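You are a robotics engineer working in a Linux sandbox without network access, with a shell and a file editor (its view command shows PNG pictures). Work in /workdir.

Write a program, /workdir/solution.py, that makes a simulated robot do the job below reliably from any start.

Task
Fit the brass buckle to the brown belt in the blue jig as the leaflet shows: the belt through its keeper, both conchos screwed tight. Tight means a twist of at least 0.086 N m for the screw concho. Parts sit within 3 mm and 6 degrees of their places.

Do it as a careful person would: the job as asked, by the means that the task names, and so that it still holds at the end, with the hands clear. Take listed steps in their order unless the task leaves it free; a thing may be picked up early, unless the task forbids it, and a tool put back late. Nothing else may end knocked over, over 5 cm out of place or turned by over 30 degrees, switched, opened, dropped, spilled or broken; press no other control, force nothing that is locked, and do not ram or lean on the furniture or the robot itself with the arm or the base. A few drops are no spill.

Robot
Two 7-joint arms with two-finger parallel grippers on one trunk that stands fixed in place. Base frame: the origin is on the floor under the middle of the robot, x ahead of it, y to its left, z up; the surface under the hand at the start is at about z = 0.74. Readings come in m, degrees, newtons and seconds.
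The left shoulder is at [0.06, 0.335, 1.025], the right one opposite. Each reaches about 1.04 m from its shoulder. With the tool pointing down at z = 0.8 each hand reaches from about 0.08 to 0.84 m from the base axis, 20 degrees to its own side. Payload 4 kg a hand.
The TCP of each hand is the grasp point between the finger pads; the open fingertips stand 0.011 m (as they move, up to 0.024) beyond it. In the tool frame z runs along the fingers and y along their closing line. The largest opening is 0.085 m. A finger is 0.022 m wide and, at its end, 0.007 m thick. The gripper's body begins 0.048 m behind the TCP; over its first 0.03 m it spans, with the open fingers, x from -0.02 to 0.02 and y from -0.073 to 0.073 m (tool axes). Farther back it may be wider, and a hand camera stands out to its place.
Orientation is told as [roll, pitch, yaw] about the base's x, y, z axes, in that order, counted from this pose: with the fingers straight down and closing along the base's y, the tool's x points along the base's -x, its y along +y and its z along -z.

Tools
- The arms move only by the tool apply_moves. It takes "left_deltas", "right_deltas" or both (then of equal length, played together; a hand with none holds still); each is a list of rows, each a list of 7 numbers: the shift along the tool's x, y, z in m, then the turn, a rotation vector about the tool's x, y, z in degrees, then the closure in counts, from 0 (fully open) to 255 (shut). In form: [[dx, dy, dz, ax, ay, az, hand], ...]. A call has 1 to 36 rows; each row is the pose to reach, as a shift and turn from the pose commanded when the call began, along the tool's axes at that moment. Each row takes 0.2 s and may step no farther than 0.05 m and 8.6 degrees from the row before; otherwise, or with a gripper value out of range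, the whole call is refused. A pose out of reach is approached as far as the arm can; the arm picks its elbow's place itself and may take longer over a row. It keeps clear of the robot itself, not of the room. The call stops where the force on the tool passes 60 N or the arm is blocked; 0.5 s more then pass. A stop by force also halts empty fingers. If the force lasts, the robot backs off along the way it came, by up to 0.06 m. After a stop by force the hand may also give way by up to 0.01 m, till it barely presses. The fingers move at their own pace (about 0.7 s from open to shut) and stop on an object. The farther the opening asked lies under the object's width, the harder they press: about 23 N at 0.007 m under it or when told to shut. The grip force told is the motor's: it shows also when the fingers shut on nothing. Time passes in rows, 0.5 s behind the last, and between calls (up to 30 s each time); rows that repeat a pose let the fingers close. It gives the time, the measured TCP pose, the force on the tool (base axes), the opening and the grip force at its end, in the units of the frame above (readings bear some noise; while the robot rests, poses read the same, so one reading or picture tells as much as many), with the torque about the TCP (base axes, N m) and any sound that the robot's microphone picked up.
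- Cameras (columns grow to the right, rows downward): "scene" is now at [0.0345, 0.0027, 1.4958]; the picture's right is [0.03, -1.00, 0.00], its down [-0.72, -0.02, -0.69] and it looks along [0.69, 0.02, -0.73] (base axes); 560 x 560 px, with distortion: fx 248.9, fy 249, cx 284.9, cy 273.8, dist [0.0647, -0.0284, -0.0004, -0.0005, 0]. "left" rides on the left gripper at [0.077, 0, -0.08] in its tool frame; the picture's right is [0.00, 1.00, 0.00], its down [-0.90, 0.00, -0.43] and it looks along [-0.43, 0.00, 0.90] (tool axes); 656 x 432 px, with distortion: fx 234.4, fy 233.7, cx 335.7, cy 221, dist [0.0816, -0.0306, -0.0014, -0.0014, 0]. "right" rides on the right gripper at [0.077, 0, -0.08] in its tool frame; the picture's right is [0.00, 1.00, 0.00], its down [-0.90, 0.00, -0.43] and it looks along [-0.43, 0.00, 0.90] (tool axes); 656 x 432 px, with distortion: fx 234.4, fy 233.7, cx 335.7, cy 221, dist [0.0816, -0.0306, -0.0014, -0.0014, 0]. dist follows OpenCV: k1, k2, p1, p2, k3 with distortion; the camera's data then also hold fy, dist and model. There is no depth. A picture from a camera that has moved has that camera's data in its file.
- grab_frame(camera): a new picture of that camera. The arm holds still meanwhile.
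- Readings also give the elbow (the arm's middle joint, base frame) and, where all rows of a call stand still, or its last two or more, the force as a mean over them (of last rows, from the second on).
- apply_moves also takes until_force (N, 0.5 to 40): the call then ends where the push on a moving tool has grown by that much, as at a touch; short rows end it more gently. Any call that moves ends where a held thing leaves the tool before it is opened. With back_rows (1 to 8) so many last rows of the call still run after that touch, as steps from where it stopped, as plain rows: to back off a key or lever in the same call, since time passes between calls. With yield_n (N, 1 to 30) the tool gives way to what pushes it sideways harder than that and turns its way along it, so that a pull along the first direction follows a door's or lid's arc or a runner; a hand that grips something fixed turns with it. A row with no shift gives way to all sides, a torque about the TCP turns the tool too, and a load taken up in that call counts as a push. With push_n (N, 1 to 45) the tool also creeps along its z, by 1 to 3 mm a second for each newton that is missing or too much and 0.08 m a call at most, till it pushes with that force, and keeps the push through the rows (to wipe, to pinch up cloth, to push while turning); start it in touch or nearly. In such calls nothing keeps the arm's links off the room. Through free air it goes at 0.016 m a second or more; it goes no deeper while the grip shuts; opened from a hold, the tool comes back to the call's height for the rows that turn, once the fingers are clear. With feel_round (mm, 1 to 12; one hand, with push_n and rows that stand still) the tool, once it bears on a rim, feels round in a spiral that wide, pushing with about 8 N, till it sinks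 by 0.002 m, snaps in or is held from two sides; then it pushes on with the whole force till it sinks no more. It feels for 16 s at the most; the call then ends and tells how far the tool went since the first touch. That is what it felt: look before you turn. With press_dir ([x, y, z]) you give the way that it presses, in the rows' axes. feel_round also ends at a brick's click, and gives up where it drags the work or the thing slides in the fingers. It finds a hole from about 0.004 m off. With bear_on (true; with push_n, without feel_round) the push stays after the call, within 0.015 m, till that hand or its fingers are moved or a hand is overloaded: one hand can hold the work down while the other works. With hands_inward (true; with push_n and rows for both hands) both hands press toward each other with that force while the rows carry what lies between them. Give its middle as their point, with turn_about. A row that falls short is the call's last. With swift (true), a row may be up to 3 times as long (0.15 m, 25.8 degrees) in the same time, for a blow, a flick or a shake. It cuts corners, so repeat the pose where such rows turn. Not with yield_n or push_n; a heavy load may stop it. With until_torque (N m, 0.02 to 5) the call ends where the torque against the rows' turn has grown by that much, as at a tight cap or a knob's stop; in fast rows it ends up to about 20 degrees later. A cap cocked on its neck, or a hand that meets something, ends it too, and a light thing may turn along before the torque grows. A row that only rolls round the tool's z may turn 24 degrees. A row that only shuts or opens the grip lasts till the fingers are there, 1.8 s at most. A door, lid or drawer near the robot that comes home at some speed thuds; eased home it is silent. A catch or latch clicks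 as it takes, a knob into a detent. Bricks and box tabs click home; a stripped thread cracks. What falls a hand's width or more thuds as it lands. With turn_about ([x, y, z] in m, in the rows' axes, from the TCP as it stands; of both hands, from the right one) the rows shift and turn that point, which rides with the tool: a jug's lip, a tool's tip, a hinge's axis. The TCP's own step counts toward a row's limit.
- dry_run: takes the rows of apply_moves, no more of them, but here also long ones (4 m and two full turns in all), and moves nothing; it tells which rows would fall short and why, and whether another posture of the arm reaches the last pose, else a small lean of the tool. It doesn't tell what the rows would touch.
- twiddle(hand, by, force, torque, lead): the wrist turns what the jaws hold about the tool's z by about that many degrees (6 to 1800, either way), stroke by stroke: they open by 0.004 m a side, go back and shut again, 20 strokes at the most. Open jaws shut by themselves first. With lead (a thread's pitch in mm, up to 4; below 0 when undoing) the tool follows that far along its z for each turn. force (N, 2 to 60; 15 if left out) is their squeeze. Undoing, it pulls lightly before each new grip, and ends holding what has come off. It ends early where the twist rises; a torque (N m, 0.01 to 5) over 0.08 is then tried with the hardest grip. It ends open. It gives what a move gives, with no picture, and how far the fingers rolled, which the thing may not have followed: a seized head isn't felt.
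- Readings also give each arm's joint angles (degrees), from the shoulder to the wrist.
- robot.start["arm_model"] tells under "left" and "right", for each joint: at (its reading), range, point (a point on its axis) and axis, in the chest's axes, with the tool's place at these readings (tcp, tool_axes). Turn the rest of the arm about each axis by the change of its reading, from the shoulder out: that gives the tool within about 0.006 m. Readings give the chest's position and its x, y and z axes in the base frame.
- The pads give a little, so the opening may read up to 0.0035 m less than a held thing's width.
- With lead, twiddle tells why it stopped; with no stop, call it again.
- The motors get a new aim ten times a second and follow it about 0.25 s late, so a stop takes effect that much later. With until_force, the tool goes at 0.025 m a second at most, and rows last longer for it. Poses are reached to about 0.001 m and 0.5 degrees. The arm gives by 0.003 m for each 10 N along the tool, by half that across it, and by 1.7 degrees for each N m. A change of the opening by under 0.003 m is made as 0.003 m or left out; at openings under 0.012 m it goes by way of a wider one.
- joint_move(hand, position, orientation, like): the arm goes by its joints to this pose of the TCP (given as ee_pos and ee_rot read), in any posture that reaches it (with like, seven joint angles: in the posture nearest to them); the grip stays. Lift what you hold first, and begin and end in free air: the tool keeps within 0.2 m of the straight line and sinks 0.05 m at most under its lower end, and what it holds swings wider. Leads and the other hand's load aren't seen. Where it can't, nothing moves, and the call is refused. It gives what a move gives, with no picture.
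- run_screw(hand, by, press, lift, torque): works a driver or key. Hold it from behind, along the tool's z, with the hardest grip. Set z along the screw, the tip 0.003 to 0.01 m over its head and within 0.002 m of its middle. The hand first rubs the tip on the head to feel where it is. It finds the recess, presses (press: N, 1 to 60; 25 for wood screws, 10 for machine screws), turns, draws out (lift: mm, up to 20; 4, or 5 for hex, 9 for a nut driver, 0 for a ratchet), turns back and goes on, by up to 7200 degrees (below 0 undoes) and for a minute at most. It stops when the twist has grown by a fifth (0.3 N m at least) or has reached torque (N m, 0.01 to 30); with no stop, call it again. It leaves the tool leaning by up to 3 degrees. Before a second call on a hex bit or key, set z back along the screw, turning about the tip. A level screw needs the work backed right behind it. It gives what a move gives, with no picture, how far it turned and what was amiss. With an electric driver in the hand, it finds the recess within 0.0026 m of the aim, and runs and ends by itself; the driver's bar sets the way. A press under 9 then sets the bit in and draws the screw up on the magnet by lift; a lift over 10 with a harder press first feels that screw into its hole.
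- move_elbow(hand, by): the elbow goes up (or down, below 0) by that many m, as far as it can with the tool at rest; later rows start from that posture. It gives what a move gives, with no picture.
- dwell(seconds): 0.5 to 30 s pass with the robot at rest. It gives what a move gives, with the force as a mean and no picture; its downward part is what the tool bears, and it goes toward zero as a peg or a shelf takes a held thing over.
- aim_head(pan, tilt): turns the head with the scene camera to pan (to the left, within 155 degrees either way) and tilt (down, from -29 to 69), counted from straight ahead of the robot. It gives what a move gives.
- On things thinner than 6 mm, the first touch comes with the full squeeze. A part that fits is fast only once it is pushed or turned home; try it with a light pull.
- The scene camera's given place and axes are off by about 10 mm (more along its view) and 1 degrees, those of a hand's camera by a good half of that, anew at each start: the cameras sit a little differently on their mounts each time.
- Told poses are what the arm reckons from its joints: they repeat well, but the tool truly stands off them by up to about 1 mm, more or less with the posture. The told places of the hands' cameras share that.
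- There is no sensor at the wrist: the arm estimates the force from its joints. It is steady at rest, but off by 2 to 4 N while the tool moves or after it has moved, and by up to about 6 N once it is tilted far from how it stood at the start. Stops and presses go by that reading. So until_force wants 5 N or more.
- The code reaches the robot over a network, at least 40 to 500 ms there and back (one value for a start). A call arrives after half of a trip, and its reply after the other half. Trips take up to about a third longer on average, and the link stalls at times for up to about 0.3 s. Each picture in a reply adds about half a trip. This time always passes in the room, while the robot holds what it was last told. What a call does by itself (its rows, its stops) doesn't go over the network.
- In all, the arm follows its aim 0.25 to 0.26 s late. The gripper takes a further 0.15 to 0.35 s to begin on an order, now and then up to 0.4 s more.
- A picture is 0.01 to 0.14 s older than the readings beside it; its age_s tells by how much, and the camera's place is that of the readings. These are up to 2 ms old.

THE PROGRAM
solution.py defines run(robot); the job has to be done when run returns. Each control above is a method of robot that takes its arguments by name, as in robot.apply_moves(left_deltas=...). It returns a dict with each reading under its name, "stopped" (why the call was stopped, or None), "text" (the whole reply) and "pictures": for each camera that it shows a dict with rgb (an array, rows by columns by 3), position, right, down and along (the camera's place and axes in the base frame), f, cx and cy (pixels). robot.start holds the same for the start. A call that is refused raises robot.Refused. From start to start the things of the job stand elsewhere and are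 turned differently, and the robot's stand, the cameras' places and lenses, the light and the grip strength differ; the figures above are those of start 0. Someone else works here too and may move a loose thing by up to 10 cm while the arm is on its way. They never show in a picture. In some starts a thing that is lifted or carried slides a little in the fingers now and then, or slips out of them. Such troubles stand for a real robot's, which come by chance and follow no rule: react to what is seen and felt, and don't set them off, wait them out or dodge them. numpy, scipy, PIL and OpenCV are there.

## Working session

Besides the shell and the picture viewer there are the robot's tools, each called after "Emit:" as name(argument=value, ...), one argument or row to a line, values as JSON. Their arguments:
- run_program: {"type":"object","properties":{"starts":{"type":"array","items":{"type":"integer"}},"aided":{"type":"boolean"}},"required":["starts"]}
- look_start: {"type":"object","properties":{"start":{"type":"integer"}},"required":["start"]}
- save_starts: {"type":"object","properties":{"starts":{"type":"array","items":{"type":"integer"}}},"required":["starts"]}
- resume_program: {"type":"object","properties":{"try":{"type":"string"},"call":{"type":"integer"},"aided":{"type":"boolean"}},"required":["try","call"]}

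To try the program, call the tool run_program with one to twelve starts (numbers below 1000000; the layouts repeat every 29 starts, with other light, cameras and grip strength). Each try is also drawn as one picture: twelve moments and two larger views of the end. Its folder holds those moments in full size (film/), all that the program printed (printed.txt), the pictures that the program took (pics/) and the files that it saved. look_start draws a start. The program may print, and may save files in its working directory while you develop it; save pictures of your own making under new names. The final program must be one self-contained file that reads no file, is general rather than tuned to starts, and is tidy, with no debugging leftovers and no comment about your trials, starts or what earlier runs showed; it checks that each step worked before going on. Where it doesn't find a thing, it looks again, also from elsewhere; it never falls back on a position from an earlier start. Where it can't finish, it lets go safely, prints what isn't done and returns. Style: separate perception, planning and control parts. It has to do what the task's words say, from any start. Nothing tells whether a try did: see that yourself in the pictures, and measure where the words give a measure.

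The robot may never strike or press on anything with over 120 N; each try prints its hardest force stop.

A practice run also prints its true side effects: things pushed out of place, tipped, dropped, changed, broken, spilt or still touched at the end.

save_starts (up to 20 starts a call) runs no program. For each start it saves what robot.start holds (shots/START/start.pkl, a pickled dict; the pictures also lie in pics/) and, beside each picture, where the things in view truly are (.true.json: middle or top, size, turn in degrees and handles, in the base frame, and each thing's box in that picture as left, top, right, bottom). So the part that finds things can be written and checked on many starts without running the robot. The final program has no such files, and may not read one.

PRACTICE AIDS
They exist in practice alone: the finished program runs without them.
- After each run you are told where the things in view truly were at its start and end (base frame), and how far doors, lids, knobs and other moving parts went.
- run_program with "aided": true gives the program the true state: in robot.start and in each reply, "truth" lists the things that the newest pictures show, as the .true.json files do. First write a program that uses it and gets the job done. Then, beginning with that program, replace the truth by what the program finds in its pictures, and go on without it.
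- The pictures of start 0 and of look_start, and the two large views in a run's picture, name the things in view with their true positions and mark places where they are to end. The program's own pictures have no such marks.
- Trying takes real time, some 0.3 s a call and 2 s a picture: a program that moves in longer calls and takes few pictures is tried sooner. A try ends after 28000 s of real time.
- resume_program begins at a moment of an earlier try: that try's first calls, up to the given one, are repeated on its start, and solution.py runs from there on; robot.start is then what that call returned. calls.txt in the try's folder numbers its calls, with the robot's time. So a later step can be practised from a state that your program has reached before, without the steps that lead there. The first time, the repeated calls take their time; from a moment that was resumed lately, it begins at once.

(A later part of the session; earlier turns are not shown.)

```bash
cd /workdir && cat src/g_arm.py; sed -n 1,260p src/h_job.py
```

```text
# ============================================================== control: the arms

SHUT = 0.0
MOST_ROWS = 36
PARK_POSTURE = [-35, 15, 0, 95, 0, 68, 0]      # with the elbow up and the shoulder far from its ends


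class Trouble(Exception):
    """A step did not work."""


class Shortfall(Trouble):
    """An arm did not get as far as it was told, though nothing stopped it."""


class Link:
    """The robot's calls, and its newest readings."""

    def __init__(self, robot):
        self.robot, self.readings = robot, dict(robot.start)

    def call(self, name, **arguments):
        try:
            reply = getattr(self.robot, name)(**arguments)
        except self.robot.Refused as refusal:
            raise Trouble(f"{name} was refused: {refusal}") from refusal
        self.readings.update(reply)
        return reply

    def picture(self, camera):
        return View(self.call("grab_frame", camera=camera)["pictures"][camera])


class Arm:
    """One arm with its gripper and camera."""

    def __init__(self, link, side):
        self.link, self.side = link, side
        self.aim = self.pose            # the commanded pose, from which rows are counted
        self.jaw = self.opening         # the commanded opening
        self.load = None                # the held body, in the tool's frame
        self.mount = np.eye(4)          # the camera's true pose, seen from its told one
        self.parking = shift(0.40, 0.56 * SIDES[side], 1.0) @ pointing(35 * SIDES[side], 0)

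    def _reading(self, name):
        return self.link.readings[f"{self.side}_{name}"]

    @property
    def pose(self):
        rotation = Rotation.from_euler("xyz", self._reading("ee_rot"), degrees=True).as_matrix()
        return pose(self._reading("ee_pos"), rotation) @ turn("y", 180)

    @property
    def opening(self):
        return max(self._reading("opening"), 0.0)

    @property
    def roll(self):
        return -SIDES[self.side] * self._reading("joint angles")[6]

    @property
    def carried(self):
        return Body(self.load.shape, self.pose @ self.load.pose)

    def look(self):
        view = self.link.picture(self.side)
        view.pose = view.told @ self.mount
        view.screens = hand_bodies(self.pose, self.opening)[:1]
        return view

    def play(self, poses, jaws=None, **options):
        """Goes through poses, each with its opening; tells whether a touch that was asked for ended it."""
        steps = list(zip(poses, jaws or [self.jaw] * len(poses)))
        for first in range(0, len(steps), MOST_ROWS):
            rows = []
            for goal, self.jaw in steps[first:first + MOST_ROWS]:
                twist = to_twist(inverse(self.aim) @ goal)
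                closure = np.clip(round(255 * (1 - self.jaw / FULL_OPENING)), 0, 255)
                rows.append([*twist[:3].tolist(), *np.degrees(twist[3:]).tolist(), int(closure)])
            stopped = self.link.call("apply_moves", **{f"{self.side}_deltas": rows}, **options)["stopped"]
            distance, angle = offset(goal, self.pose)
            if not stopped and distance < 5 * MM + 0.01 * offset(goal, self.aim)[0] and angle < 3:
                # The commanded pose is not told, so the reckoning of it is drawn towards the readings.
                self.aim = goal if options else goal @ from_twist(0.6 * to_twist(inverse(goal) @ self.pose))
                continue
            if not stopped and np.linalg.norm(self._reading("ft_force")) > 12:
                self.aim = goal
                self.move(self.pose)
                raise Trouble(f"the {self.side} hand or its load came up against something")
            self.aim = self.pose
            if not stopped:
                raise Shortfall(f"the {self.side} arm fell short")
            if "as much as was asked" in stopped:
                return True
            raise Trouble(stopped)
        return False

    def move(self, goal, stride=6 * MM):
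        self.play(line(self.aim, goal, stride, 3.0) + [goal])

    def rise(self, height):
        self.move(within_reach(self.side, shift(z=height) @ self.aim))

    def travel(self, goal, surroundings, low=False):
        if not self.load and self.wound_up():
            self.unwind()
        low = low or self.load is not None
        self.play(route(self.side, self.aim, self.roll, goal, self.opening, self.load, surroundings, low) + [goal])

    def feel(self, goal, force, beyond=0.0, stride=1 * MM):
        """Moves to a goal, or somewhat beyond it, till it meets something; gives how far short of the goal it got.

        The force reading jumps now and then, so an early touch counts only when it comes twice at one place."""
        way = unit(goal[:3, 3] - self.aim[:3, 3])
        end, short = pose(beyond * way) @ goal, np.inf
        while True:
            touched = self.play(line(self.aim, end, stride, 1.0) + [end], until_force=force)
            before, short = short, (goal[:3, 3] - self.pose[:3, 3]) @ way
            if not touched or short < 0.8 * MM or before - short < 0.7 * MM:
                break
        lag = (self.aim[:3, 3] - self.pose[:3, 3]) @ way
        if lag > 1.5 * MM:
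            self.move(pose(-lag * way) @ self.aim)
        return short

    def set_jaw(self, opening):
        if abs(opening - self.jaw) > 2 * MM:
            self.play([self.aim], [opening])

    def holds_something(self):
        return self.jaw == SHUT and self.opening > 5 * MM

    def let_go(self, spare=9 * MM):
        self.load = None
        self.set_jaw(min(self.opening + spare, FULL_OPENING))

    def wound_up(self):
        """Whether the shoulder has turned over or a joint of the wrist is near its end."""
        return (np.abs(self._reading("joint angles"))[[2, 4, 5, 6]] > (110, 168, 115, 168)).any()

    def unwind(self):
        """Rises well clear of the table and goes by the joints to the parking place, in an easy posture."""
        with suppress(Shortfall):
            self.rise(max(1.0 - self.aim[2, 3], 0.0))
        angles = Rotation.from_matrix((self.parking @ turn("y", 180))[:3, :3]).as_euler("xyz", degrees=True)
        self.link.call("joint_move", hand=self.side, position=self.parking[:3, 3].tolist(),
                       orientation=angles.tolist(), like=PARK_POSTURE)
        self.aim = self.pose

    def park(self, surroundings):
        """Moves out to its own side, away from the other arm and from the head camera's view of the work."""
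        if offset(self.pose, self.parking)[0] > 0.02:
            with suppress(Shortfall):
                self.travel(self.parking, surroundings)
        if offset(self.pose, self.parking)[0] > 0.02 or abs(self._reading("joint angles")[2]) > 70:
            self.unwind()

    def twiddle(self, by, torque):
        """Turns what stands between the open fingers a little; tells whether that took this torque."""
        reply = self.link.call("twiddle", hand=self.side, by=by, force=25, torque=torque, lead=THREAD / MM)
        self.aim, self.jaw = self.pose, self.opening
        return "rose to the torque" in reply["text"]


# ============================================================== the job: what is where

class Bench:
    """The things on the table as they were last seen."""

    def __init__(self):
        self.bodies = {}                # by name
        self.vague = set()              # the names of those that may well lie otherwise
        self.clutter = None

    def __getitem__(self, name):
        return self.bodies[name]

    def note(self, name, body, sure=True):
        self.bodies[name] = body
        self.vague = self.vague - {name} if sure else self.vague | {name}

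    def knows(self, name):
        return name in self.bodies and name not in self.vague

    @property
    def jig(self):
        return self["jig"].pose

    def others(self, *names):
        return [body for name, body in self.bodies.items() if name not in names]

    def around(self, *names):
        return Surroundings(self.others(*names), self.clutter)

    def lying_on(self, fixture):
        base = self[fixture]
        return [body for body in self.others("jig", "holder") if headroom([body]) > 5 * MM
                and (np.abs(apply(inverse(base.pose), body.middle)) < base.shape.corners.max(0) + 0.01)[:2].all()]

    def in_place(self, part):
        return self.knows(part.name) and part.is_home(inverse(self.jig) @ self[part.name].pose)

    def threaded(self, belt):
        """Whether the belt, at this pose, has its tip in the keeper or beyond."""
        local = inverse(self.jig) @ belt
        x, y, z = apply(local, BELT_TIP) / MM
        return -75 < x < 48 and abs(y) < 6 and 20 < z < 32 and abs(heading(local)) < 12 and tilt(local) < 12

    def at_rest(self, part, seen):
        """The exact pose of a part if it lies by itself on the bare table, else None."""
        where = part.at_rest(seen)
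        return where if where is not None and self.around(part.name).gap([Body(part.shape, where)]) > MM else None

    def lies_true(self, part):
        """Whether a part lies so that a hold on it will be exact enough for the jig."""
        body = self[part.name]
        if part is THE_BELT and self.threaded(body.pose):
            return True
        upright = tilt(body.pose) < 1 and gap(body, self["jig"]) > 5 * MM
        return upright or self.at_rest(part, body.pose) is not None

    def hole(self, concho):
        """The point on the belt's top under which a concho's thread lies."""
        index = CONCHOS.index(concho)
        spots = [apply(self[name].pose, (holes[index] * MM, 0, 0))
                 for name, holes in (("buckle", TANG_HOLES), ("belt", BELT_HOLES))]
        return np.r_[np.average(spots, axis=0, weights=(2, 1))[:2], self.jig[2, 3] + SEAT]

    def measure(self, fixture, view, load=()):
        """Measures a fixture afresh, with the arm as it stands, and moves what lies on it along."""
        base = self[fixture]
        found = confirmed([view], base, [*self.others(fixture), *load], STEADY, base.pose, 2 * MM, least=0.45)
        if found:
            change = found.pose @ inverse(base.pose)
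            for body in [base, *self.lying_on(fixture)]:
                body.pose = change @ body.pose
        return bool(found)

    def check(self, part, view):
        """Measures a part that should lie in the jig and tells whether it does; if not, it has to be found anew."""
        body, home = self[part.name], self.jig @ part.track[-1]
        level = Body(part.shape, shift(*body.pose[:2, 3], home[2, 3]) @ turn("z", heading(body.pose)))
        found = confirmed([view], level, self.others(part.name), NESTED, least=0.45)
        home = bool(found) and part.is_home(inverse(self.jig) @ found.pose)
        self.note(part.name, Body(part.shape, found.pose) if home else level, sure=home)
        return home


# ============================================================== the job: looking and handling

VANTAGES = ((45 * MM, 0.14), (0.11, 0.0), (45 * MM, -0.14))     # further views of a spot: how far back and aside


class Worker:
    """Looks for things and handles them, with one arm at a time."""

    def __init__(self, robot):
        self.link, self.bench = Link(robot), Bench()
        self.arms = {side: Arm(self.link, side) for side in SIDES}
        self.arm = self.arms["left"]    # the one at work; the other is parked
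        self.held = None                # the part in the hand,
        self.seated = None              # and its pose there when it was gripped or last slid

    # ---------------------------------------------------------- looking

    def use(self, side):
        if self.arm.side != side:
            self.arm.park(self.bench.around())
            self.arm = self.arms[side]
        return self.arm

    def nearer(self, spot):
        """The arm to look at a spot with; the one at work unless the other is much nearer."""
        return min(SIDES, key=lambda side: np.linalg.norm(spot - shoulder(side)) - 0.1 * (side == self.arm.side))

    def view_of(self, spot, *vantage, side=None, turned=0):
        """A picture of a spot, taken by a hand that faces along its arm or is turned from that."""
        arm = self.use(side or self.nearer(spot))
        arm.set_jaw(max(arm.jaw, 60 * MM))
        goal = viewpoint(arm.side, spot, bearing(arm.side, spot) + turned, *vantage)
        with suppress(Shortfall):
            arm.travel(within_reach(arm.side, raised(goal, CLEAR_HEIGHT, arm.opening)), self.bench.around())
        return arm.look()

    def views_round(self, spot, shape):
        side, distance = self.nearer(spot), 0.125 + 0.8 * shape.radius
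        return [self.view_of(spot, *vantage, distance, side=side) for vantage in ((35 * MM, 0.0), *VANTAGES)]

    def overview(self, pan=5):
        """A picture from the head, with both arms out of the way."""
        for arm in self.arms.values():
            arm.park(self.bench.around())
        self.link.call("aim_head", pan=pan, tilt=48)
        return self.link.picture("scene")

    def survey(self):
        """Finds the jig, measures both hand cameras against it, and then notes roughly where the rest lies."""
        bench = self.bench
        for pan in (5, 25, -20):
            view = self.overview(pan)
            found = search(view, view.evidence(BLUE), JIG, 180, on_table)
            if found and found[0][0] > 0.4:
                break
        else:
            raise Trouble("the blue jig was not found")
        bench.note("jig", Body(JIG, found[0][1]))
        for side in ("right", "left"):
            self.calibrate(side)
        view.pose = pose(bench.jig[:3, 3] - found[0][1][:3, 3]) @ view.pose
        wanted = [("belt", BELT, 360, 0.55), ("holder", HOLDER, 180, 0.3), ("buckle", BUCKLE, 360, 0.35),
                  ("keeper", KEEPER, 180, 0.4)]
        for name, shape, period, least in wanted:
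            area = near(bench.jig[:3, 3], 0.33 if name == "holder" else 0.6)
            found = search(view, view.evidence(shape.stuff, bench.others(name)), shape, period, area)
            if found and found[0][0] > least:
                bench.note(name, Body(shape, found[0][1]), sure=False)
        bench.clutter = Clutter(view, bench.others())

    def calibrate(self, side):
        arm, bench, sightings = self.use(side), self.bench, []
        for turned in (0, 60, 115, -60, -115):
            view = self.view_of(apply(bench.jig, (0, 0, 0.02)), side=side, turned=turned)
            found = confirmed([view], bench["jig"], [], UNMEASURED, bench.jig, 8 * MM) if sightings else None
            found = found or find_jig(view)
            if found:
                sightings.append((view, found))
                arm.mount, jig, error = solve_mount(sightings, found.pose, 0.02)
                bench.note("jig", Body(JIG, jig))
        if len(sightings) < 3 or error > 1.5:
            raise Trouble(f"the {side} camera could not be measured against the jig")

    def sweep(self):
        """Spots from which, all in all, the table round the jig is seen."""
        return [apply(self.bench.jig, (x, y, 0)) for y in (-0.17, 0.02) for x in (0.12, 0.3, -0.12, -0.35)]

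    def find_holder(self):
        """Finds the holder and the conchos that stand in it."""
        bench = self.bench
        for spot in [bench["holder"].middle] * ("holder" in bench.bodies) + self.sweep():
            view = self.view_of(spot)
            found = find_flat(view, HOLDER, 180, near(spot, 0.2), bench.others("holder"), least=0.55)
            if found:
                break
        else:
            raise Trouble("the conchos' holder was not found")
        bench.note("holder", Body(HOLDER, found.pose))
        seats = sorted((found.pose @ shift(side * 26 * MM, 0, 16 * MM) for side in (1, -1)),
                       key=lambda seat: offset(seat, bench.jig)[0])
        for concho, seat in zip(CONCHOS, seats):
            found = confirmed([view], Body(CONCHO, seat), bench.others(concho.name), NUDGED, least=0.4)
            bench.note(concho.name, Body(CONCHO, found.pose if found else seat), sure=bool(found))

    def leads(self, part, view, spot, radius):
        """The places in a picture where a part may lie, the likeliest first, each with how unlikely it is."""
        evidence = view.evidence(part.shape.stuff, self.bench.others(part.name))
        found = blobs(view, evidence, part.shape, TABLE + 18 * MM, near(spot, radius))
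        return sorted(((np.linalg.norm((place - spot)[:2]) + 0.06 * misfit + 0.1 * self.bench.clutter.covers(place), place)
                       for place, _, misfit in found if misfit < 1.6), key=score_of)

    def sight(self, part, spot, tried):
        """Looks for a part round a spot: lying flat and free, or else, from several sides, in any way."""
        bench, known = self.bench, self.bench.others(part.name)
        view, around = self.view_of(spot), bench.around(part.name)
        expected = bench.bodies.get(part.name, Body(part.shape, pose(spot)))
        flat = part.shape is not CONCHO and find_flat(view, part.shape, part.period, near(spot, 0.17), known)
        if flat and around.gap([Body(part.shape, flat.pose)]) > 12 * MM:
            return flat.pose
        for _, place in self.leads(part, view, spot, 0.2)[:3]:
            if all(np.linalg.norm(place - other) > 25 * MM for other in tried):
                tried.append(place)
                views = self.views_round(place, part.shape)
                found = (find_concho(views, place, part.tumbles, known) if part.shape is CONCHO
                         else find_tumbled(views, expected, place, part.tumbles, known))
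                if found is not None and around.gap([Body(part.shape, found)]) > -5 * MM:
                    return found
        return None

    def spots_for(self, part):
        """Where to look for a part: where it was last seen, where the head shows its colour, and all round."""
        last = self.bench[part.name if part.name in self.bench.bodies else "jig"].middle
        yield np.r_[last[:2], TABLE + 15 * MM]
        yield from (place for _, place in self.leads(part, self.overview(), last, 0.8)[:3])
        yield from self.sweep()

    def hunt(self, part):
        tried = []
        for spot in self.spots_for(part):
            seen = self.sight(part, spot, tried)
            if seen is not None:
                exact = self.bench.at_rest(part, seen)
                return self.bench.note(part.name, Body(part.shape, seen if exact is None else exact))
        raise Trouble(f"the {part.name} was not found")

    def measure_load(self, view):
        """Measures the held part in the hand; tells whether it was seen there."""
        arm = self.arm
        if not arm.holds_something():
            raise Trouble(f"the {self.held.name} has left the fingers")
        found = find_held(view, arm.load.shape, arm.pose, self.seated, self.bench.others())
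        if found is not None:
            arm.load.pose = inverse(arm.pose) @ found
            distance, angle = offset(self.seated, arm.load.pose)
            if distance > 2 * MM or angle > 1.5:
                self.seated = arm.load.pose
        return found is not None

    # ---------------------------------------------------------- handling

    def pick(self, part, hold, exact):
        """Takes a part after a last look from nearby; exact tells whether the hold has to be just as planned."""
        arm, bench, grip = self.use(hold.side), self.bench, hold.grip
        body = Body(part.shape, hold.way[-1])
        bench.note(part.name, body, sure=False)
        arm.set_jaw(hold.opening)
        grasp = body.pose @ grip.tool
        over = body.corners[:, 2].max() + 15 * MM - TABLE - headroom(hand_bodies(grasp, hold.opening))
        arm.travel(within_reach(arm.side, backed_off(grasp, over)), bench.around())
        view = arm.look()
        for fixture in {"jig", "holder"} & set(bench.bodies):
            if any(other is body for other in bench.lying_on(fixture)):
                bench.measure(fixture, view)
        found = find_again(view, body, bench.others(part.name))
```

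```bash
cd /workdir && sed -n 260,560p src/h_job.py; cat cases.py t22.py t23.py
```

```text
        found = find_again(view, body, bench.others(part.name))
        if found is None:
            raise Trouble(f"the {part.name} is no longer where it was seen")
        body.pose = pose(np.r_[(found - body.pose)[:2, 3], 0.0] + body.pose[:3, 3], found[:3, :3])
        grasp = body.pose @ grip.tool
        arm.move(within_reach(arm.side, backed_off(grasp, over)))
        beyond = 1.5 * MM * (part in CONCHOS)       # their low rim wants the fingertips right down
        if arm.feel(grasp, 8, beyond, 3 * MM) > (1.5 if exact else 3) * MM:
            raise Trouble(f"the fingers met something on the way to the {part.name}")
        arm.set_jaw(SHUT)
        excess = arm.opening - grip.width
        if not arm.holds_something() or not (-4 * MM < excess < 2.5 * MM if exact else abs(excess) < 10 * MM):
            raise Trouble(f"the fingers did not shut on the {part.name} as they should")
        # The pads centre and align the part, but along their faces it stays where it was.
        missed = from_twist(to_twist(inverse(arm.pose) @ grasp) * (1, 0, 1, 0, 1, 0))
        self.held, self.seated = part, missed @ inverse(grip.tool)
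        arm.load = Body(part.shape, self.seated)
        del bench.bodies[part.name]

    def carry(self, goal):
        """Lifts the held part, sees whether a long one has swung in the fingers, and brings it to a pose."""
        arm = self.arm
        arm.move(within_reach(arm.side, shift(z=18 * MM) @ arm.aim), 4 * MM)
        if arm.load.shape.radius > 30 * MM:
            self.measure_load(arm.look())
        arm.travel(within_reach(arm.side, goal @ inverse(arm.load.pose)), self.bench.around())

    def line_up(self, goal):
        """Brings the held part to a pose in the jig's frame, measuring both in one picture till they agree."""
        arm, bench, name = self.arm, self.bench, self.held.name
        for _ in range(5):
            view = arm.look()
            if not self.measure_load(view):
                raise Trouble(f"the {name} is not between the fingers as it should be")
            if not bench.measure("jig", view, [arm.carried]):
                raise Trouble("the jig is not where it should be in the picture")
            wanted = Body(arm.load.shape, bench.jig @ goal)
            miss = np.linalg.norm(arm.carried.corners - wanted.corners, axis=1).max()
            tool = wanted.pose @ inverse(arm.carried.pose) @ arm.aim
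            if offset(tool, within_reach(arm.side, tool))[0] > 3 * MM:
                raise Trouble(f"the {name} has turned too far in the fingers")
            if miss > 0.5 * MM:
                arm.move(tool)
            if miss < 2 * MM:
                return
        raise Trouble(f"the {name} could not be lined up")

    def touch_down(self, way):
        """Lowers the held part by a way, or till it rests; gives how far short of that it stopped."""
        return self.arm.feel(shift(z=-way) @ self.arm.aim, 6, beyond=4.5 * MM)

    def sink(self, height, slips):
        """Lowers the held part to a height in the jig; where it lands on a rim, it is tried at slips (mm) beside."""
        arm, jig, above = self.arm, self.bench.jig, self.arm.aim
        for slip in [None, *slips]:
            if slip is not None:
                arm.move(pose(jig[:3, :2] @ slip * MM) @ above)
            if -3 * MM < self.touch_down(arm.carried.pose[2, 3] - jig[2, 3] - height) < 1.6 * MM:
                return
        raise Trouble(f"the {self.held.name} did not go down into its place")

    def release(self, spare=SPARES[-1] + 2 * MM):
        self.bench.note(self.held.name, self.arm.carried, sure=False)
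        self.held = None
        self.arm.let_go(spare)

    def slide_belt(self, way):
        arm = self.arm
        if arm.feel(self.bench.jig @ way @ inverse(arm.load.pose), 8, stride=3 * MM) > 2 * MM:
            raise Trouble("the belt caught on its way")

    def belt_along(self):
        """Where the held belt is along the jig."""
        return (inverse(self.bench.jig) @ self.arm.carried.pose)[0, 3]

    def lay_down(self, hold):
        """Lays the held part on the table; a threaded belt is drawn out of the keeper first."""
        arm = self.arm
        if self.held is THE_BELT and self.bench.threaded(arm.carried.pose):
            for way in THE_BELT.track[::-1]:
                if way[0, 3] > self.belt_along():
                    self.slide_belt(way)
        self.carry(shift(z=hold.drop + 30 * MM) @ hold.way[-1])
        self.touch_down(headroom(hand_bodies(arm.pose, arm.opening, arm.load)))
        self.release()
        arm.rise(25 * MM)

    def free_hand(self):
        """Leaves the hand empty and clear of things, and notes roughly where what it had is now."""
        arm, bench = self.arm, self.bench
        if self.held:
            self.link.call("dwell", seconds=1)
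        if self.held and arm.holds_something():
            grip = Grip(inverse(arm.load.pose), arm.opening, 0.0)
            hold = plan_laying(self.held, arm.side, grip, bench.jig, bench.around())
            try:
                if hold is None:
                    raise Trouble(f"there is no room to lay the {self.held.name} down")
                self.lay_down(hold)
            except Trouble as trouble:
                print(trouble)
                if self.held and arm.holds_something():
                    self.touch_down(headroom([arm.carried]))
        if self.held:
            self.release()
        elif arm.jaw == SHUT:
            arm.let_go()
        with suppress(Shortfall):
            arm.rise(30 * MM)


# ============================================================== the job: the leaflet's steps

# The rounds of screwing: how far the concho is turned, and the twist (N m) asked of it then; 0.086 counts as tight.
ROUNDS = ((360 * RUN / THREAD + 30, 0.12), (400, 0.11), (400, 0.1))
TURNING_SPARE = 9 * MM      # by how much the fingers open between strokes
MOST_STEPS, MOST_SETBACKS = 120, 24


class Job(Worker):
    """Works through the leaflet, and makes good what goes wrong."""

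    def __init__(self, robot):
        super().__init__(robot)
        self.tries = Counter()          # how often each hold has been tried
        self.setbacks = Counter()       # how often a step for each part has gone wrong
        self.at_work = None             # the part that the present step is for
        self.tight = set()
        self.troubled = False           # the hand may not be free
        self.in_doubt = False           # what lies in the jig may have been moved

    def move_on(self, part, direct=True):
        """Takes a part and puts it into the jig or, where no one hold does that, lays it down so that one will."""
        bench = self.bench
        transfer = plan_transfer(part, bench[part.name].pose, direct and bench.lies_true(part), bench.jig,
                                 bench.around(part.name), self.tries)
        if transfer is None:
            bench.vague.add(part.name)
            raise Trouble(f"the {part.name} cannot be taken as it lies")
        self.tries[transfer.pick.kind] += 1
        self.pick(part, transfer.pick, transfer.final)
        if not transfer.final:
            return self.lay_down(transfer.put)
        put = {THE_BUCKLE: self.lay_buckle, THE_KEEPER: self.lay_keeper, THE_BELT: self.thread_belt}
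        put.get(part, self.set_concho)(inverse(bench.jig) @ transfer.put.way[-1])
        self.release()
        self.arm.rise(35 * MM)
        view = self.arm.look()
        bench.measure("jig", view)
        if not bench.check(part, view):
            raise Trouble(f"the {part.name} is not seen to lie right in the jig")
        self.in_doubt = part is THE_BELT

    def lay_buckle(self, nest):
        self.carry(self.bench.jig @ shift(z=22 * MM) @ nest)
        self.line_up(shift(z=9 * MM) @ nest)
        self.sink(nest[2, 3], [(-1.2, 0), (1.2, 0), (0, 1.2), (0, -1.2)])
        self.line_up(shift(z=0.5 * MM) @ nest)

    def lay_keeper(self, slot):
        """Lays the keeper into its slot, which is so shallow that its rim is felt first."""
        arm, bench = self.arm, self.bench
        self.carry(bench.jig @ shift(9 * MM, 0, 22 * MM) @ slot)
        self.line_up(shift(9 * MM, 0, 9 * MM) @ slot)
        over = self.touch_down(arm.carried.pose[2, 3] - bench.jig[2, 3] - BED)
        if abs(over) > 3.5 * MM:
            raise Trouble("the keeper did not meet the jig where it should")
        self.seated = inverse(arm.pose) @ shift(z=-over) @ arm.carried.pose
        arm.rise(4 * MM)
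        self.line_up(shift(z=6.5 * MM) @ slot)
        arm.load.pose = self.seated
        self.sink(slot[2, 3], [(x, 0) for x in (-0.9, 0.9, -1.8, 1.8)] + [(0, 1.5), (0, -1.5)])

    def thread_belt(self, home):
        """Slides the belt through the keeper till its tip meets the buckle's heel."""
        arm, bench, (entry, *ways, _) = self.arm, self.bench, THE_BELT.track
        if not bench.threaded(arm.carried.pose):
            self.carry(bench.jig @ shift(z=16 * MM) @ entry)
            self.line_up(entry)
        for way in ways:
            if way[0, 3] < self.belt_along():
                self.slide_belt(way)
                self.line_up(way)
        arm.feel(bench.jig @ home @ inverse(arm.load.pose), 6, beyond=4.5 * MM)

    def set_concho(self, spun):
        """Stands the held concho in its hole."""
        bench = self.bench
        seat = pose(apply(inverse(bench.jig), bench.hole(self.held)), spun[:3, :3])
        self.carry(bench.jig @ shift(z=22 * MM) @ seat)
        self.line_up(shift(z=10 * MM) @ seat)
        self.sink(SEAT + RUN, [*circle(1.3, sides=6), *circle(2.6, sides=8)])

    def straddle(self, concho, grip):
        """Lowers the open fingers round a concho and feels the belt; gives the concho's frame for the lowest hold.

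        The head's rim is so low that pads which stand higher ride up on it as they shut."""
        arm, bench = self.arm, self.bench
        arm.set_jaw(grip.width + TURNING_SPARE)
        arm.travel(shift(z=22 * MM) @ pose(bench.hole(concho)) @ grip.tool, bench.around(), low=True)
        bench.measure("jig", arm.look())
        deep = shift(z=-4 * MM) @ pose(bench.hole(concho))
        arm.move(shift(z=22 * MM) @ deep @ grip.tool)
        rest = arm.feel(deep @ grip.tool, 12, stride=3 * MM)
        if rest > 5 * MM:
            raise Trouble(f"the fingers met something on the way to the {concho.name}")
        return shift(z=rest + 1.1 * MM) @ deep

    def turn_tight(self, concho):
        """Swings the leaning hand round the concho's axis, stroke by stroke, till the wrist feels it tight."""
        bench, name = self.bench, concho.name
        plan = plan_screwing(concho, bench.hole(concho), self.arm.side, bench.around(name), self.tries)
        if plan is None:
            raise Trouble(f"the {name} cannot be reached to turn it")
        self.tries[concho, plan.side, plan.grip] += 1
        arm, spare = self.use(plan.side), plan.grip.width + TURNING_SPARE
        seat = self.straddle(concho, Grip(plan.swung(0), plan.grip.width, 0.0))
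        swings = np.linspace(-plan.stroke / 2, plan.stroke / 2, int(np.ceil(plan.stroke / 7.5)) + 1)
        stroke = [seat @ plan.swung(angle) for angle in swings]
        for due, twist in ROUNDS:
            arm.move(stroke[0])
            for _ in np.arange(0, due, plan.stroke):
                arm.play(stroke + stroke[::-1], [SHUT] * len(stroke) + [spare] * len(stroke))
            arm.move(seat @ plan.swung(-10))
            if arm.twiddle(20, twist):
                self.tight.add(concho)
                bench.note(name, Body(CONCHO, pose(bench.hole(concho))))
                return arm.rise(25 * MM)
        bench.vague.add(name)
        raise Trouble(f"the {name} does not get tight")

    # ---------------------------------------------------------- the whole

    def recover(self):
        self.free_hand()
        self.troubled = False

    def review(self):
        """Looks whether the buckle, the keeper and the belt still lie where they were put."""
        bench = self.bench
        laid = [part for part in PARTS if part not in CONCHOS and bench.in_place(part)]
        if laid:
            view = self.view_of(apply(bench.jig, (-0.01, 0, 0.025)))
            bench.measure("jig", view)
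            for part in laid:
                bench.check(part, view)
        self.in_doubt = False

    def undone(self):
        return [part for part in PARTS
                if (part not in self.tight if part in CONCHOS else not self.bench.in_place(part))]

    def next_step(self):
        bench = self.bench
        if self.troubled:
            return self.recover
        if bench.clutter is None:
            return self.survey
        if not self.undone():
            return None
        part = self.undone()[0]
        if part in CONCHOS:
            part = min(self.undone(), key=lambda concho: self.setbacks[concho] // 3)
        self.at_work = part
        if part is not THE_BUCKLE and part is not THE_KEEPER and not bench.knows("holder"):
            return self.find_holder
        if not bench.knows(part.name):
            return partial(self.hunt, part)
        in_the_way = not bench.in_place(part) and gap(bench[part.name], bench["jig"]) < 5 * MM
        if self.in_doubt and not in_the_way and not self.tight:
            return self.review
        if part in (THE_BUCKLE, THE_KEEPER) and "belt" in bench.bodies and bench.threaded(bench["belt"].pose):
            return partial(self.move_on, THE_BELT, direct=False)
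        return partial(self.turn_tight if bench.in_place(part) else self.move_on, part)

    def attempt(self, step):
        try:
            step()
        except Trouble as trouble:
            print(trouble)
            self.setbacks[self.at_work] += 1
            self.troubled = self.in_doubt = True

    def run(self):
        for _ in range(MOST_STEPS):
            step = self.next_step()
            if step is None or sum(self.setbacks.values()) == MOST_SETBACKS:
                break
            self.attempt(step)
        self.attempt(self.free_hand)
        self.attempt(self.review)
        for arm in self.arms.values():
            self.attempt(partial(arm.park, self.bench.around()))
        for part in self.undone():
            print(f"Not done: the {part.name} is not {'screwed tight' if part in CONCHOS else 'in its place'}.")
        if not self.undone():
            print("The job is done.")


def run(robot):
    Job(robot).run()
"concho sightings from the logs"
from refine import *
import re
def cases():
    out=[]
    for d in sorted(glob.glob('runs/02[1-9]_*')+glob.glob('runs/03*_*')):
        try: L=open(d+'/log.txt').read().split('\n')
        except OSError: continue
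        looks=[]; seen=[]
        for l in L:
            if 'LOOK' in l: looks.append((int(l.split()[0][1:]),'views_round' in l))
            if 'tumbled concho' in l and len(looks)>=4 and all(r for _,r in looks[-4:]):
                fs=[f'{d}/v{n:03d}.pkl' for n,_ in looks[-4:]]
                try: D=pickle.load(open(fs[0],'rb'))
                except OSError: continue
                if not D.get('truth'): continue
                spot=apply(D['tool'],(0.035,0,0.125+0.8*CONCHO.radius))
                if any(np.linalg.norm(spot-s)<0.01 for s in seen) and 'start4' in d and looks[-1][0]>260: continue
                seen.append(spot)
                ts=[t for t in D['truth'] if t['name']=='screw concho' and np.linalg.norm(np.array(t['centre'])[:2]-spot[:2])<0.025]
                out.append((d[5:],looks[-4][0],fs,spot,ts[0] if ts else None,l.strip()[15:50]))
    return out
if __name__=='__main__':
    C=cases(); pickle.dump(C,open('cases.pkl','wb'))
    print(len(C),Counter((c[4] or {}).get('tilt','none') for c in C)); print(Counter(c[0] for c in C))
    from drops import drops
    for d,name,fs,t in drops(('021','022','023')):
        if name=='concho': C.append((d,int(fs[0][-7:-4]),fs,np.array(t[0]),dict(centre=t[0],yaw=t[1],tilt=t[2]),'drop'))
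    pickle.dump(C,open('cases.pkl','wb')); print(len(C),Counter((c[4] or {}).get('tilt','none') for c in C))
from t20 import *
def mottle(views, concho):
    face = concho if tilt(concho) < 90 else upside_down(concho)
    ring = apply(face, np.vstack([np.c_[circle(radius), np.full(24, 7.5)] for radius in (5.5, 7, 8.5)]) * MM)
    m=[np.ptp(np.percentile(view.sample(view.project(ring)[0][None], view.tints)[..., 2], (15, 85))) for view in views if unit(view.pose[:3, 3] - face[:3, 3]) @ face[:3, 2] > 0.6]
    return np.median(m) if m else -1
def one(c):
    d,n,fs,spot,t,old=c; V=[load(f) for f in fs]; t0=time.time()
    known=[Body(SH.get(k,CONCHO),P) for k,P in V[0].d['world'].items() if not ('concho' in k and (np.linalg.norm(P[:3,3]-spot)<0.03 or tilt(P)>5))]
    B=sorted(blobs(V[0],V[0].evidence(STEEL,known),CONCHO,TABLE+0.018,near(spot,0.17)),key=lambda b:np.linalg.norm((b[0]-spot)[:2])+0.05*b[2])
    if t and B: spot=B[0][0]
    L,poses=tumbles(V,CONCHO,spot,CONCHOS[0].tumbles,known); T=L.climb(poses)
    s,P=T[0]; b=Body(CONCHO,P); part=CONCHOS[0]
    txt=f"{d} {n} s{s:.2f} t{tilt(P):.0f} z{b.corners[:,2].min()*1e3:.0f} mo{mottle(V,P):.2f} |"
    for rest in part.rests:
        r,Q=L.climb([part.lying(rest,b.middle,a).pose for a in range(0,360,30 if 1<tilt(rest)<179 else 360)],(1,1,0,0,0,1))[0]
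        txt+=f" {tilt(rest):.0f}:{r/max(s,.01):.2f}"+(f"/{np.degrees(np.arctan2(Q[1,2],Q[0,2])):.0f}" if 1<tilt(rest)<179 and r>0.8*s else f'/mo{mottle(V,Q):.2f}' if r>0.8*s else '')
    if t: txt+=f" | true t{t['tilt']} y{t['yaw']:.0f} z{t['centre'][2]}"
    return txt+f' {time.time()-t0:.0f}s'
if __name__=='__main__':
    A=[c for c in C if bool(c[4])==(sys.argv[1]=='true')]
    with Pool(2) as p: print('\n'.join(p.map(one,A)))
from t20 import *
def one(c):
    d,n,fs,spot,t,old=c; V=[load(f) for f in fs]; t0=time.time()
    known=[Body(SH.get(k,CONCHO),P) for k,P in V[0].d['world'].items() if not ('concho' in k and (np.linalg.norm(P[:3,3]-spot)<0.03 or tilt(P)>5))]
    B=sorted(blobs(V[0],V[0].evidence(STEEL,known),CONCHO,TABLE+0.018,near(spot,0.17)),key=lambda b:np.linalg.norm((b[0]-spot)[:2])+0.05*b[2])
    if t and B: spot=B[0][0]
    L,poses=tumbles(V,CONCHO,spot,CONCHOS[0].tumbles,known); T=L.climb(poses)
    s,P=T[0]; b=Body(CONCHO,P)
    r=[slide(v,v.evidence(STEEL,known),b,2*MM)[0] for v in V]
    return (bool(t),d,n,s,b.middle,r)
if __name__=='__main__':
    with Pool(2) as p: R=p.map(one,C)
    T=[x for x in R if x[0]]; print('true',np.sort([np.median(x[5]) for x in T]).round(2),np.sort([x[3] for x in T]).round(1)[:5])
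    for x in R:
        if not x[0] and x[3]>1.0: print(x[1:3],round(x[3],2),x[4].round(2),np.round(x[5],2))
```

```bash
cd /workdir && cat t20.py refine.py | head -80; nproc
```

```text
from refine import *
from multiprocessing import Pool
C=pickle.load(open('cases.pkl','rb'))
def one(c):
    d,n,fs,spot,t,old=c; V=[load(f) for f in fs]; t0=time.time()
    known=[Body(SH.get(k,CONCHO),P) for k,P in V[0].d['world'].items() if not ('concho' in k and (np.linalg.norm(P[:3,3]-spot)<0.03 or tilt(P)>5))]
    B=sorted(blobs(V[0],V[0].evidence(STEEL,known),CONCHO,TABLE+0.018,near(spot,0.17)),key=lambda b:np.linalg.norm((b[0]-spot)[:2])+0.05*b[2])
    if t and B: spot=B[0][0]
    L,poses=tumbles(V,CONCHO,spot,CONCHOS[0].tumbles,known); T=L.climb(poses); flip=shows_wrong_face(V,T[0][1])
    if flip: T=L.climb([upside_down(w) for _,w in T])
    s,P=T[0]; b=Body(CONCHO,P)
    own=np.mean([(paint(b,v.pose[:3,3],(v.project(b.corners,margin=-150)[0]-corner)*zoom,g.shape[1:])==1).sum() for v,corner,zoom,g in L.windows] or [0])/1000
    txt=f"{d} {n} w{len(L.windows)} s{s:.2f} own{own:.2f} t{tilt(P):.0f} dir{np.degrees(np.arctan2(P[1,2],P[0,2])):.0f} z{b.corners[:,2].min()*1e3:.0f} {'flip' if flip else ''}"
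    if t: txt+=f" | true t{t['tilt']} d{((b.middle-t['centre'])*1e3).round(1)} mis{B[0][2] if B else -1:.1f}"
    else: txt+=f' {b.middle.round(2)}'
    return txt+f' {time.time()-t0:.0f}s'
if __name__=='__main__':
    A=[c for c in C if bool(c[4])==(sys.argv[1]=='true')]
    with Pool(2) as p: print('\n'.join(p.map(one,A)))
from off import *
def refine(make,params,free,items,reaches=(2.5,2.5,2,2,1.5,1.5,1.5),psig=1.5):
    "items: dicts view, pose, others, sig(6) ; pose prior stays at the first pose"
    p0=dict(params)
    for it in items: it['t']=np.zeros(6)
    n=len(free)+6*len(items)
    for reach in reaches:
        sh=make(params); D=[]
        for f in free:
            for e in (1e-4,-1e-4):
                q=dict(params); q[f]+=e; pts=make(q).points
                if pts.shape==sh.points.shape: D.append((pts-sh.points)/e); break
            else: raise Exception(f)
        D=np.array(D); H=np.zeros((n,n)); g=np.zeros(n)
        for i,it in enumerate(items):
            v=it['view']; P=it['pose']@from_twist(it['t']); e=find_edges(v,Body(sh,P),[*v.screens,*it['others']],reach)
            T=inverse(v.pose)@P; X=sh.points[e.index]; Xc=apply(T,X); r=e.errors(Xc)
            G=e.planes/np.linalg.norm(Xc,axis=1,keepdims=True)@T[:3,:3]
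            J=np.zeros((len(r),n)); J[:,:len(free)]=np.einsum('fnk,nk->nf',D[:,e.index],G)
            o=len(free)+6*i; J[:,o:o+6]=np.c_[G,np.cross(X,G)]
            w=e.weights/(1+(r/(0.3*reach))**2)/0.5**2/max(1,len(r)/100)
            H+=J.T@(J*w[:,None]); g+=J.T@(w*r); it['m']=(np.abs(r)<0.9).sum()/max(e.expected,1)
        sig=np.r_[[psig]*len(free),np.concatenate([np.array(it['sig'])/U for it in items])]
        x=np.r_[[params[f]-p0[f] for f in free],np.concatenate([it['t'] for it in items])]
        A=H+np.diag(sig**-2.); dx=-np.linalg.solve(A,g+x/sig**2); sd=np.sqrt(np.diag(np.linalg.inv(A)))
        for j,f in enumerate(free): params[f]+=dx[j]
        for i,it in enumerate(items): it['t']+=dx[len(free)+6*i:][:6]
    print('  '.join(f'{f}={params[f]:.2f}({sd[j]:.2f})' for j,f in enumerate(free)))
    print('match',[round(float(it['m']),2) for it in items])
    return make(params)
SH=dict(jig=JIG,holder=HOLDER,buckle=BUCKLE,keeper=KEEPER,belt=BELT)
TN=dict(buckle='brass buckle',keeper='belt keeper',belt='drilled belt strap',concho='screw concho')
def true_pose(v,name,near_to=None):
    ts=[t for t in v.d['truth'] if t['name']==TN[name]]
    t=ts[0] if near_to is None else min(ts,key=lambda t:np.linalg.norm(np.array(t['centre'][:2])-near_to[:2]))
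    return shift(*t['centre'][:2],t['foot_top_z'][0]+(0.007 if name=='concho' else 0))@turn('z',t['yaw'])
def others(v,name): return [Body(SH.get(k,CONCHO),P) for k,P in v.d['world'].items() if k!=name]
def old_views(pattern,key):
    mounts=pickle.load(open('jig3.pkl','rb'))[2]; out=[]
    for f in sorted(glob.glob(pattern)):
        v=load(f); v.pose=v.told@mounts[key]; v.screens=[Body(hand_shape(85),v.told@inverse(CAM_IN_TOOL))]; out.append(v)
    return out
2
```

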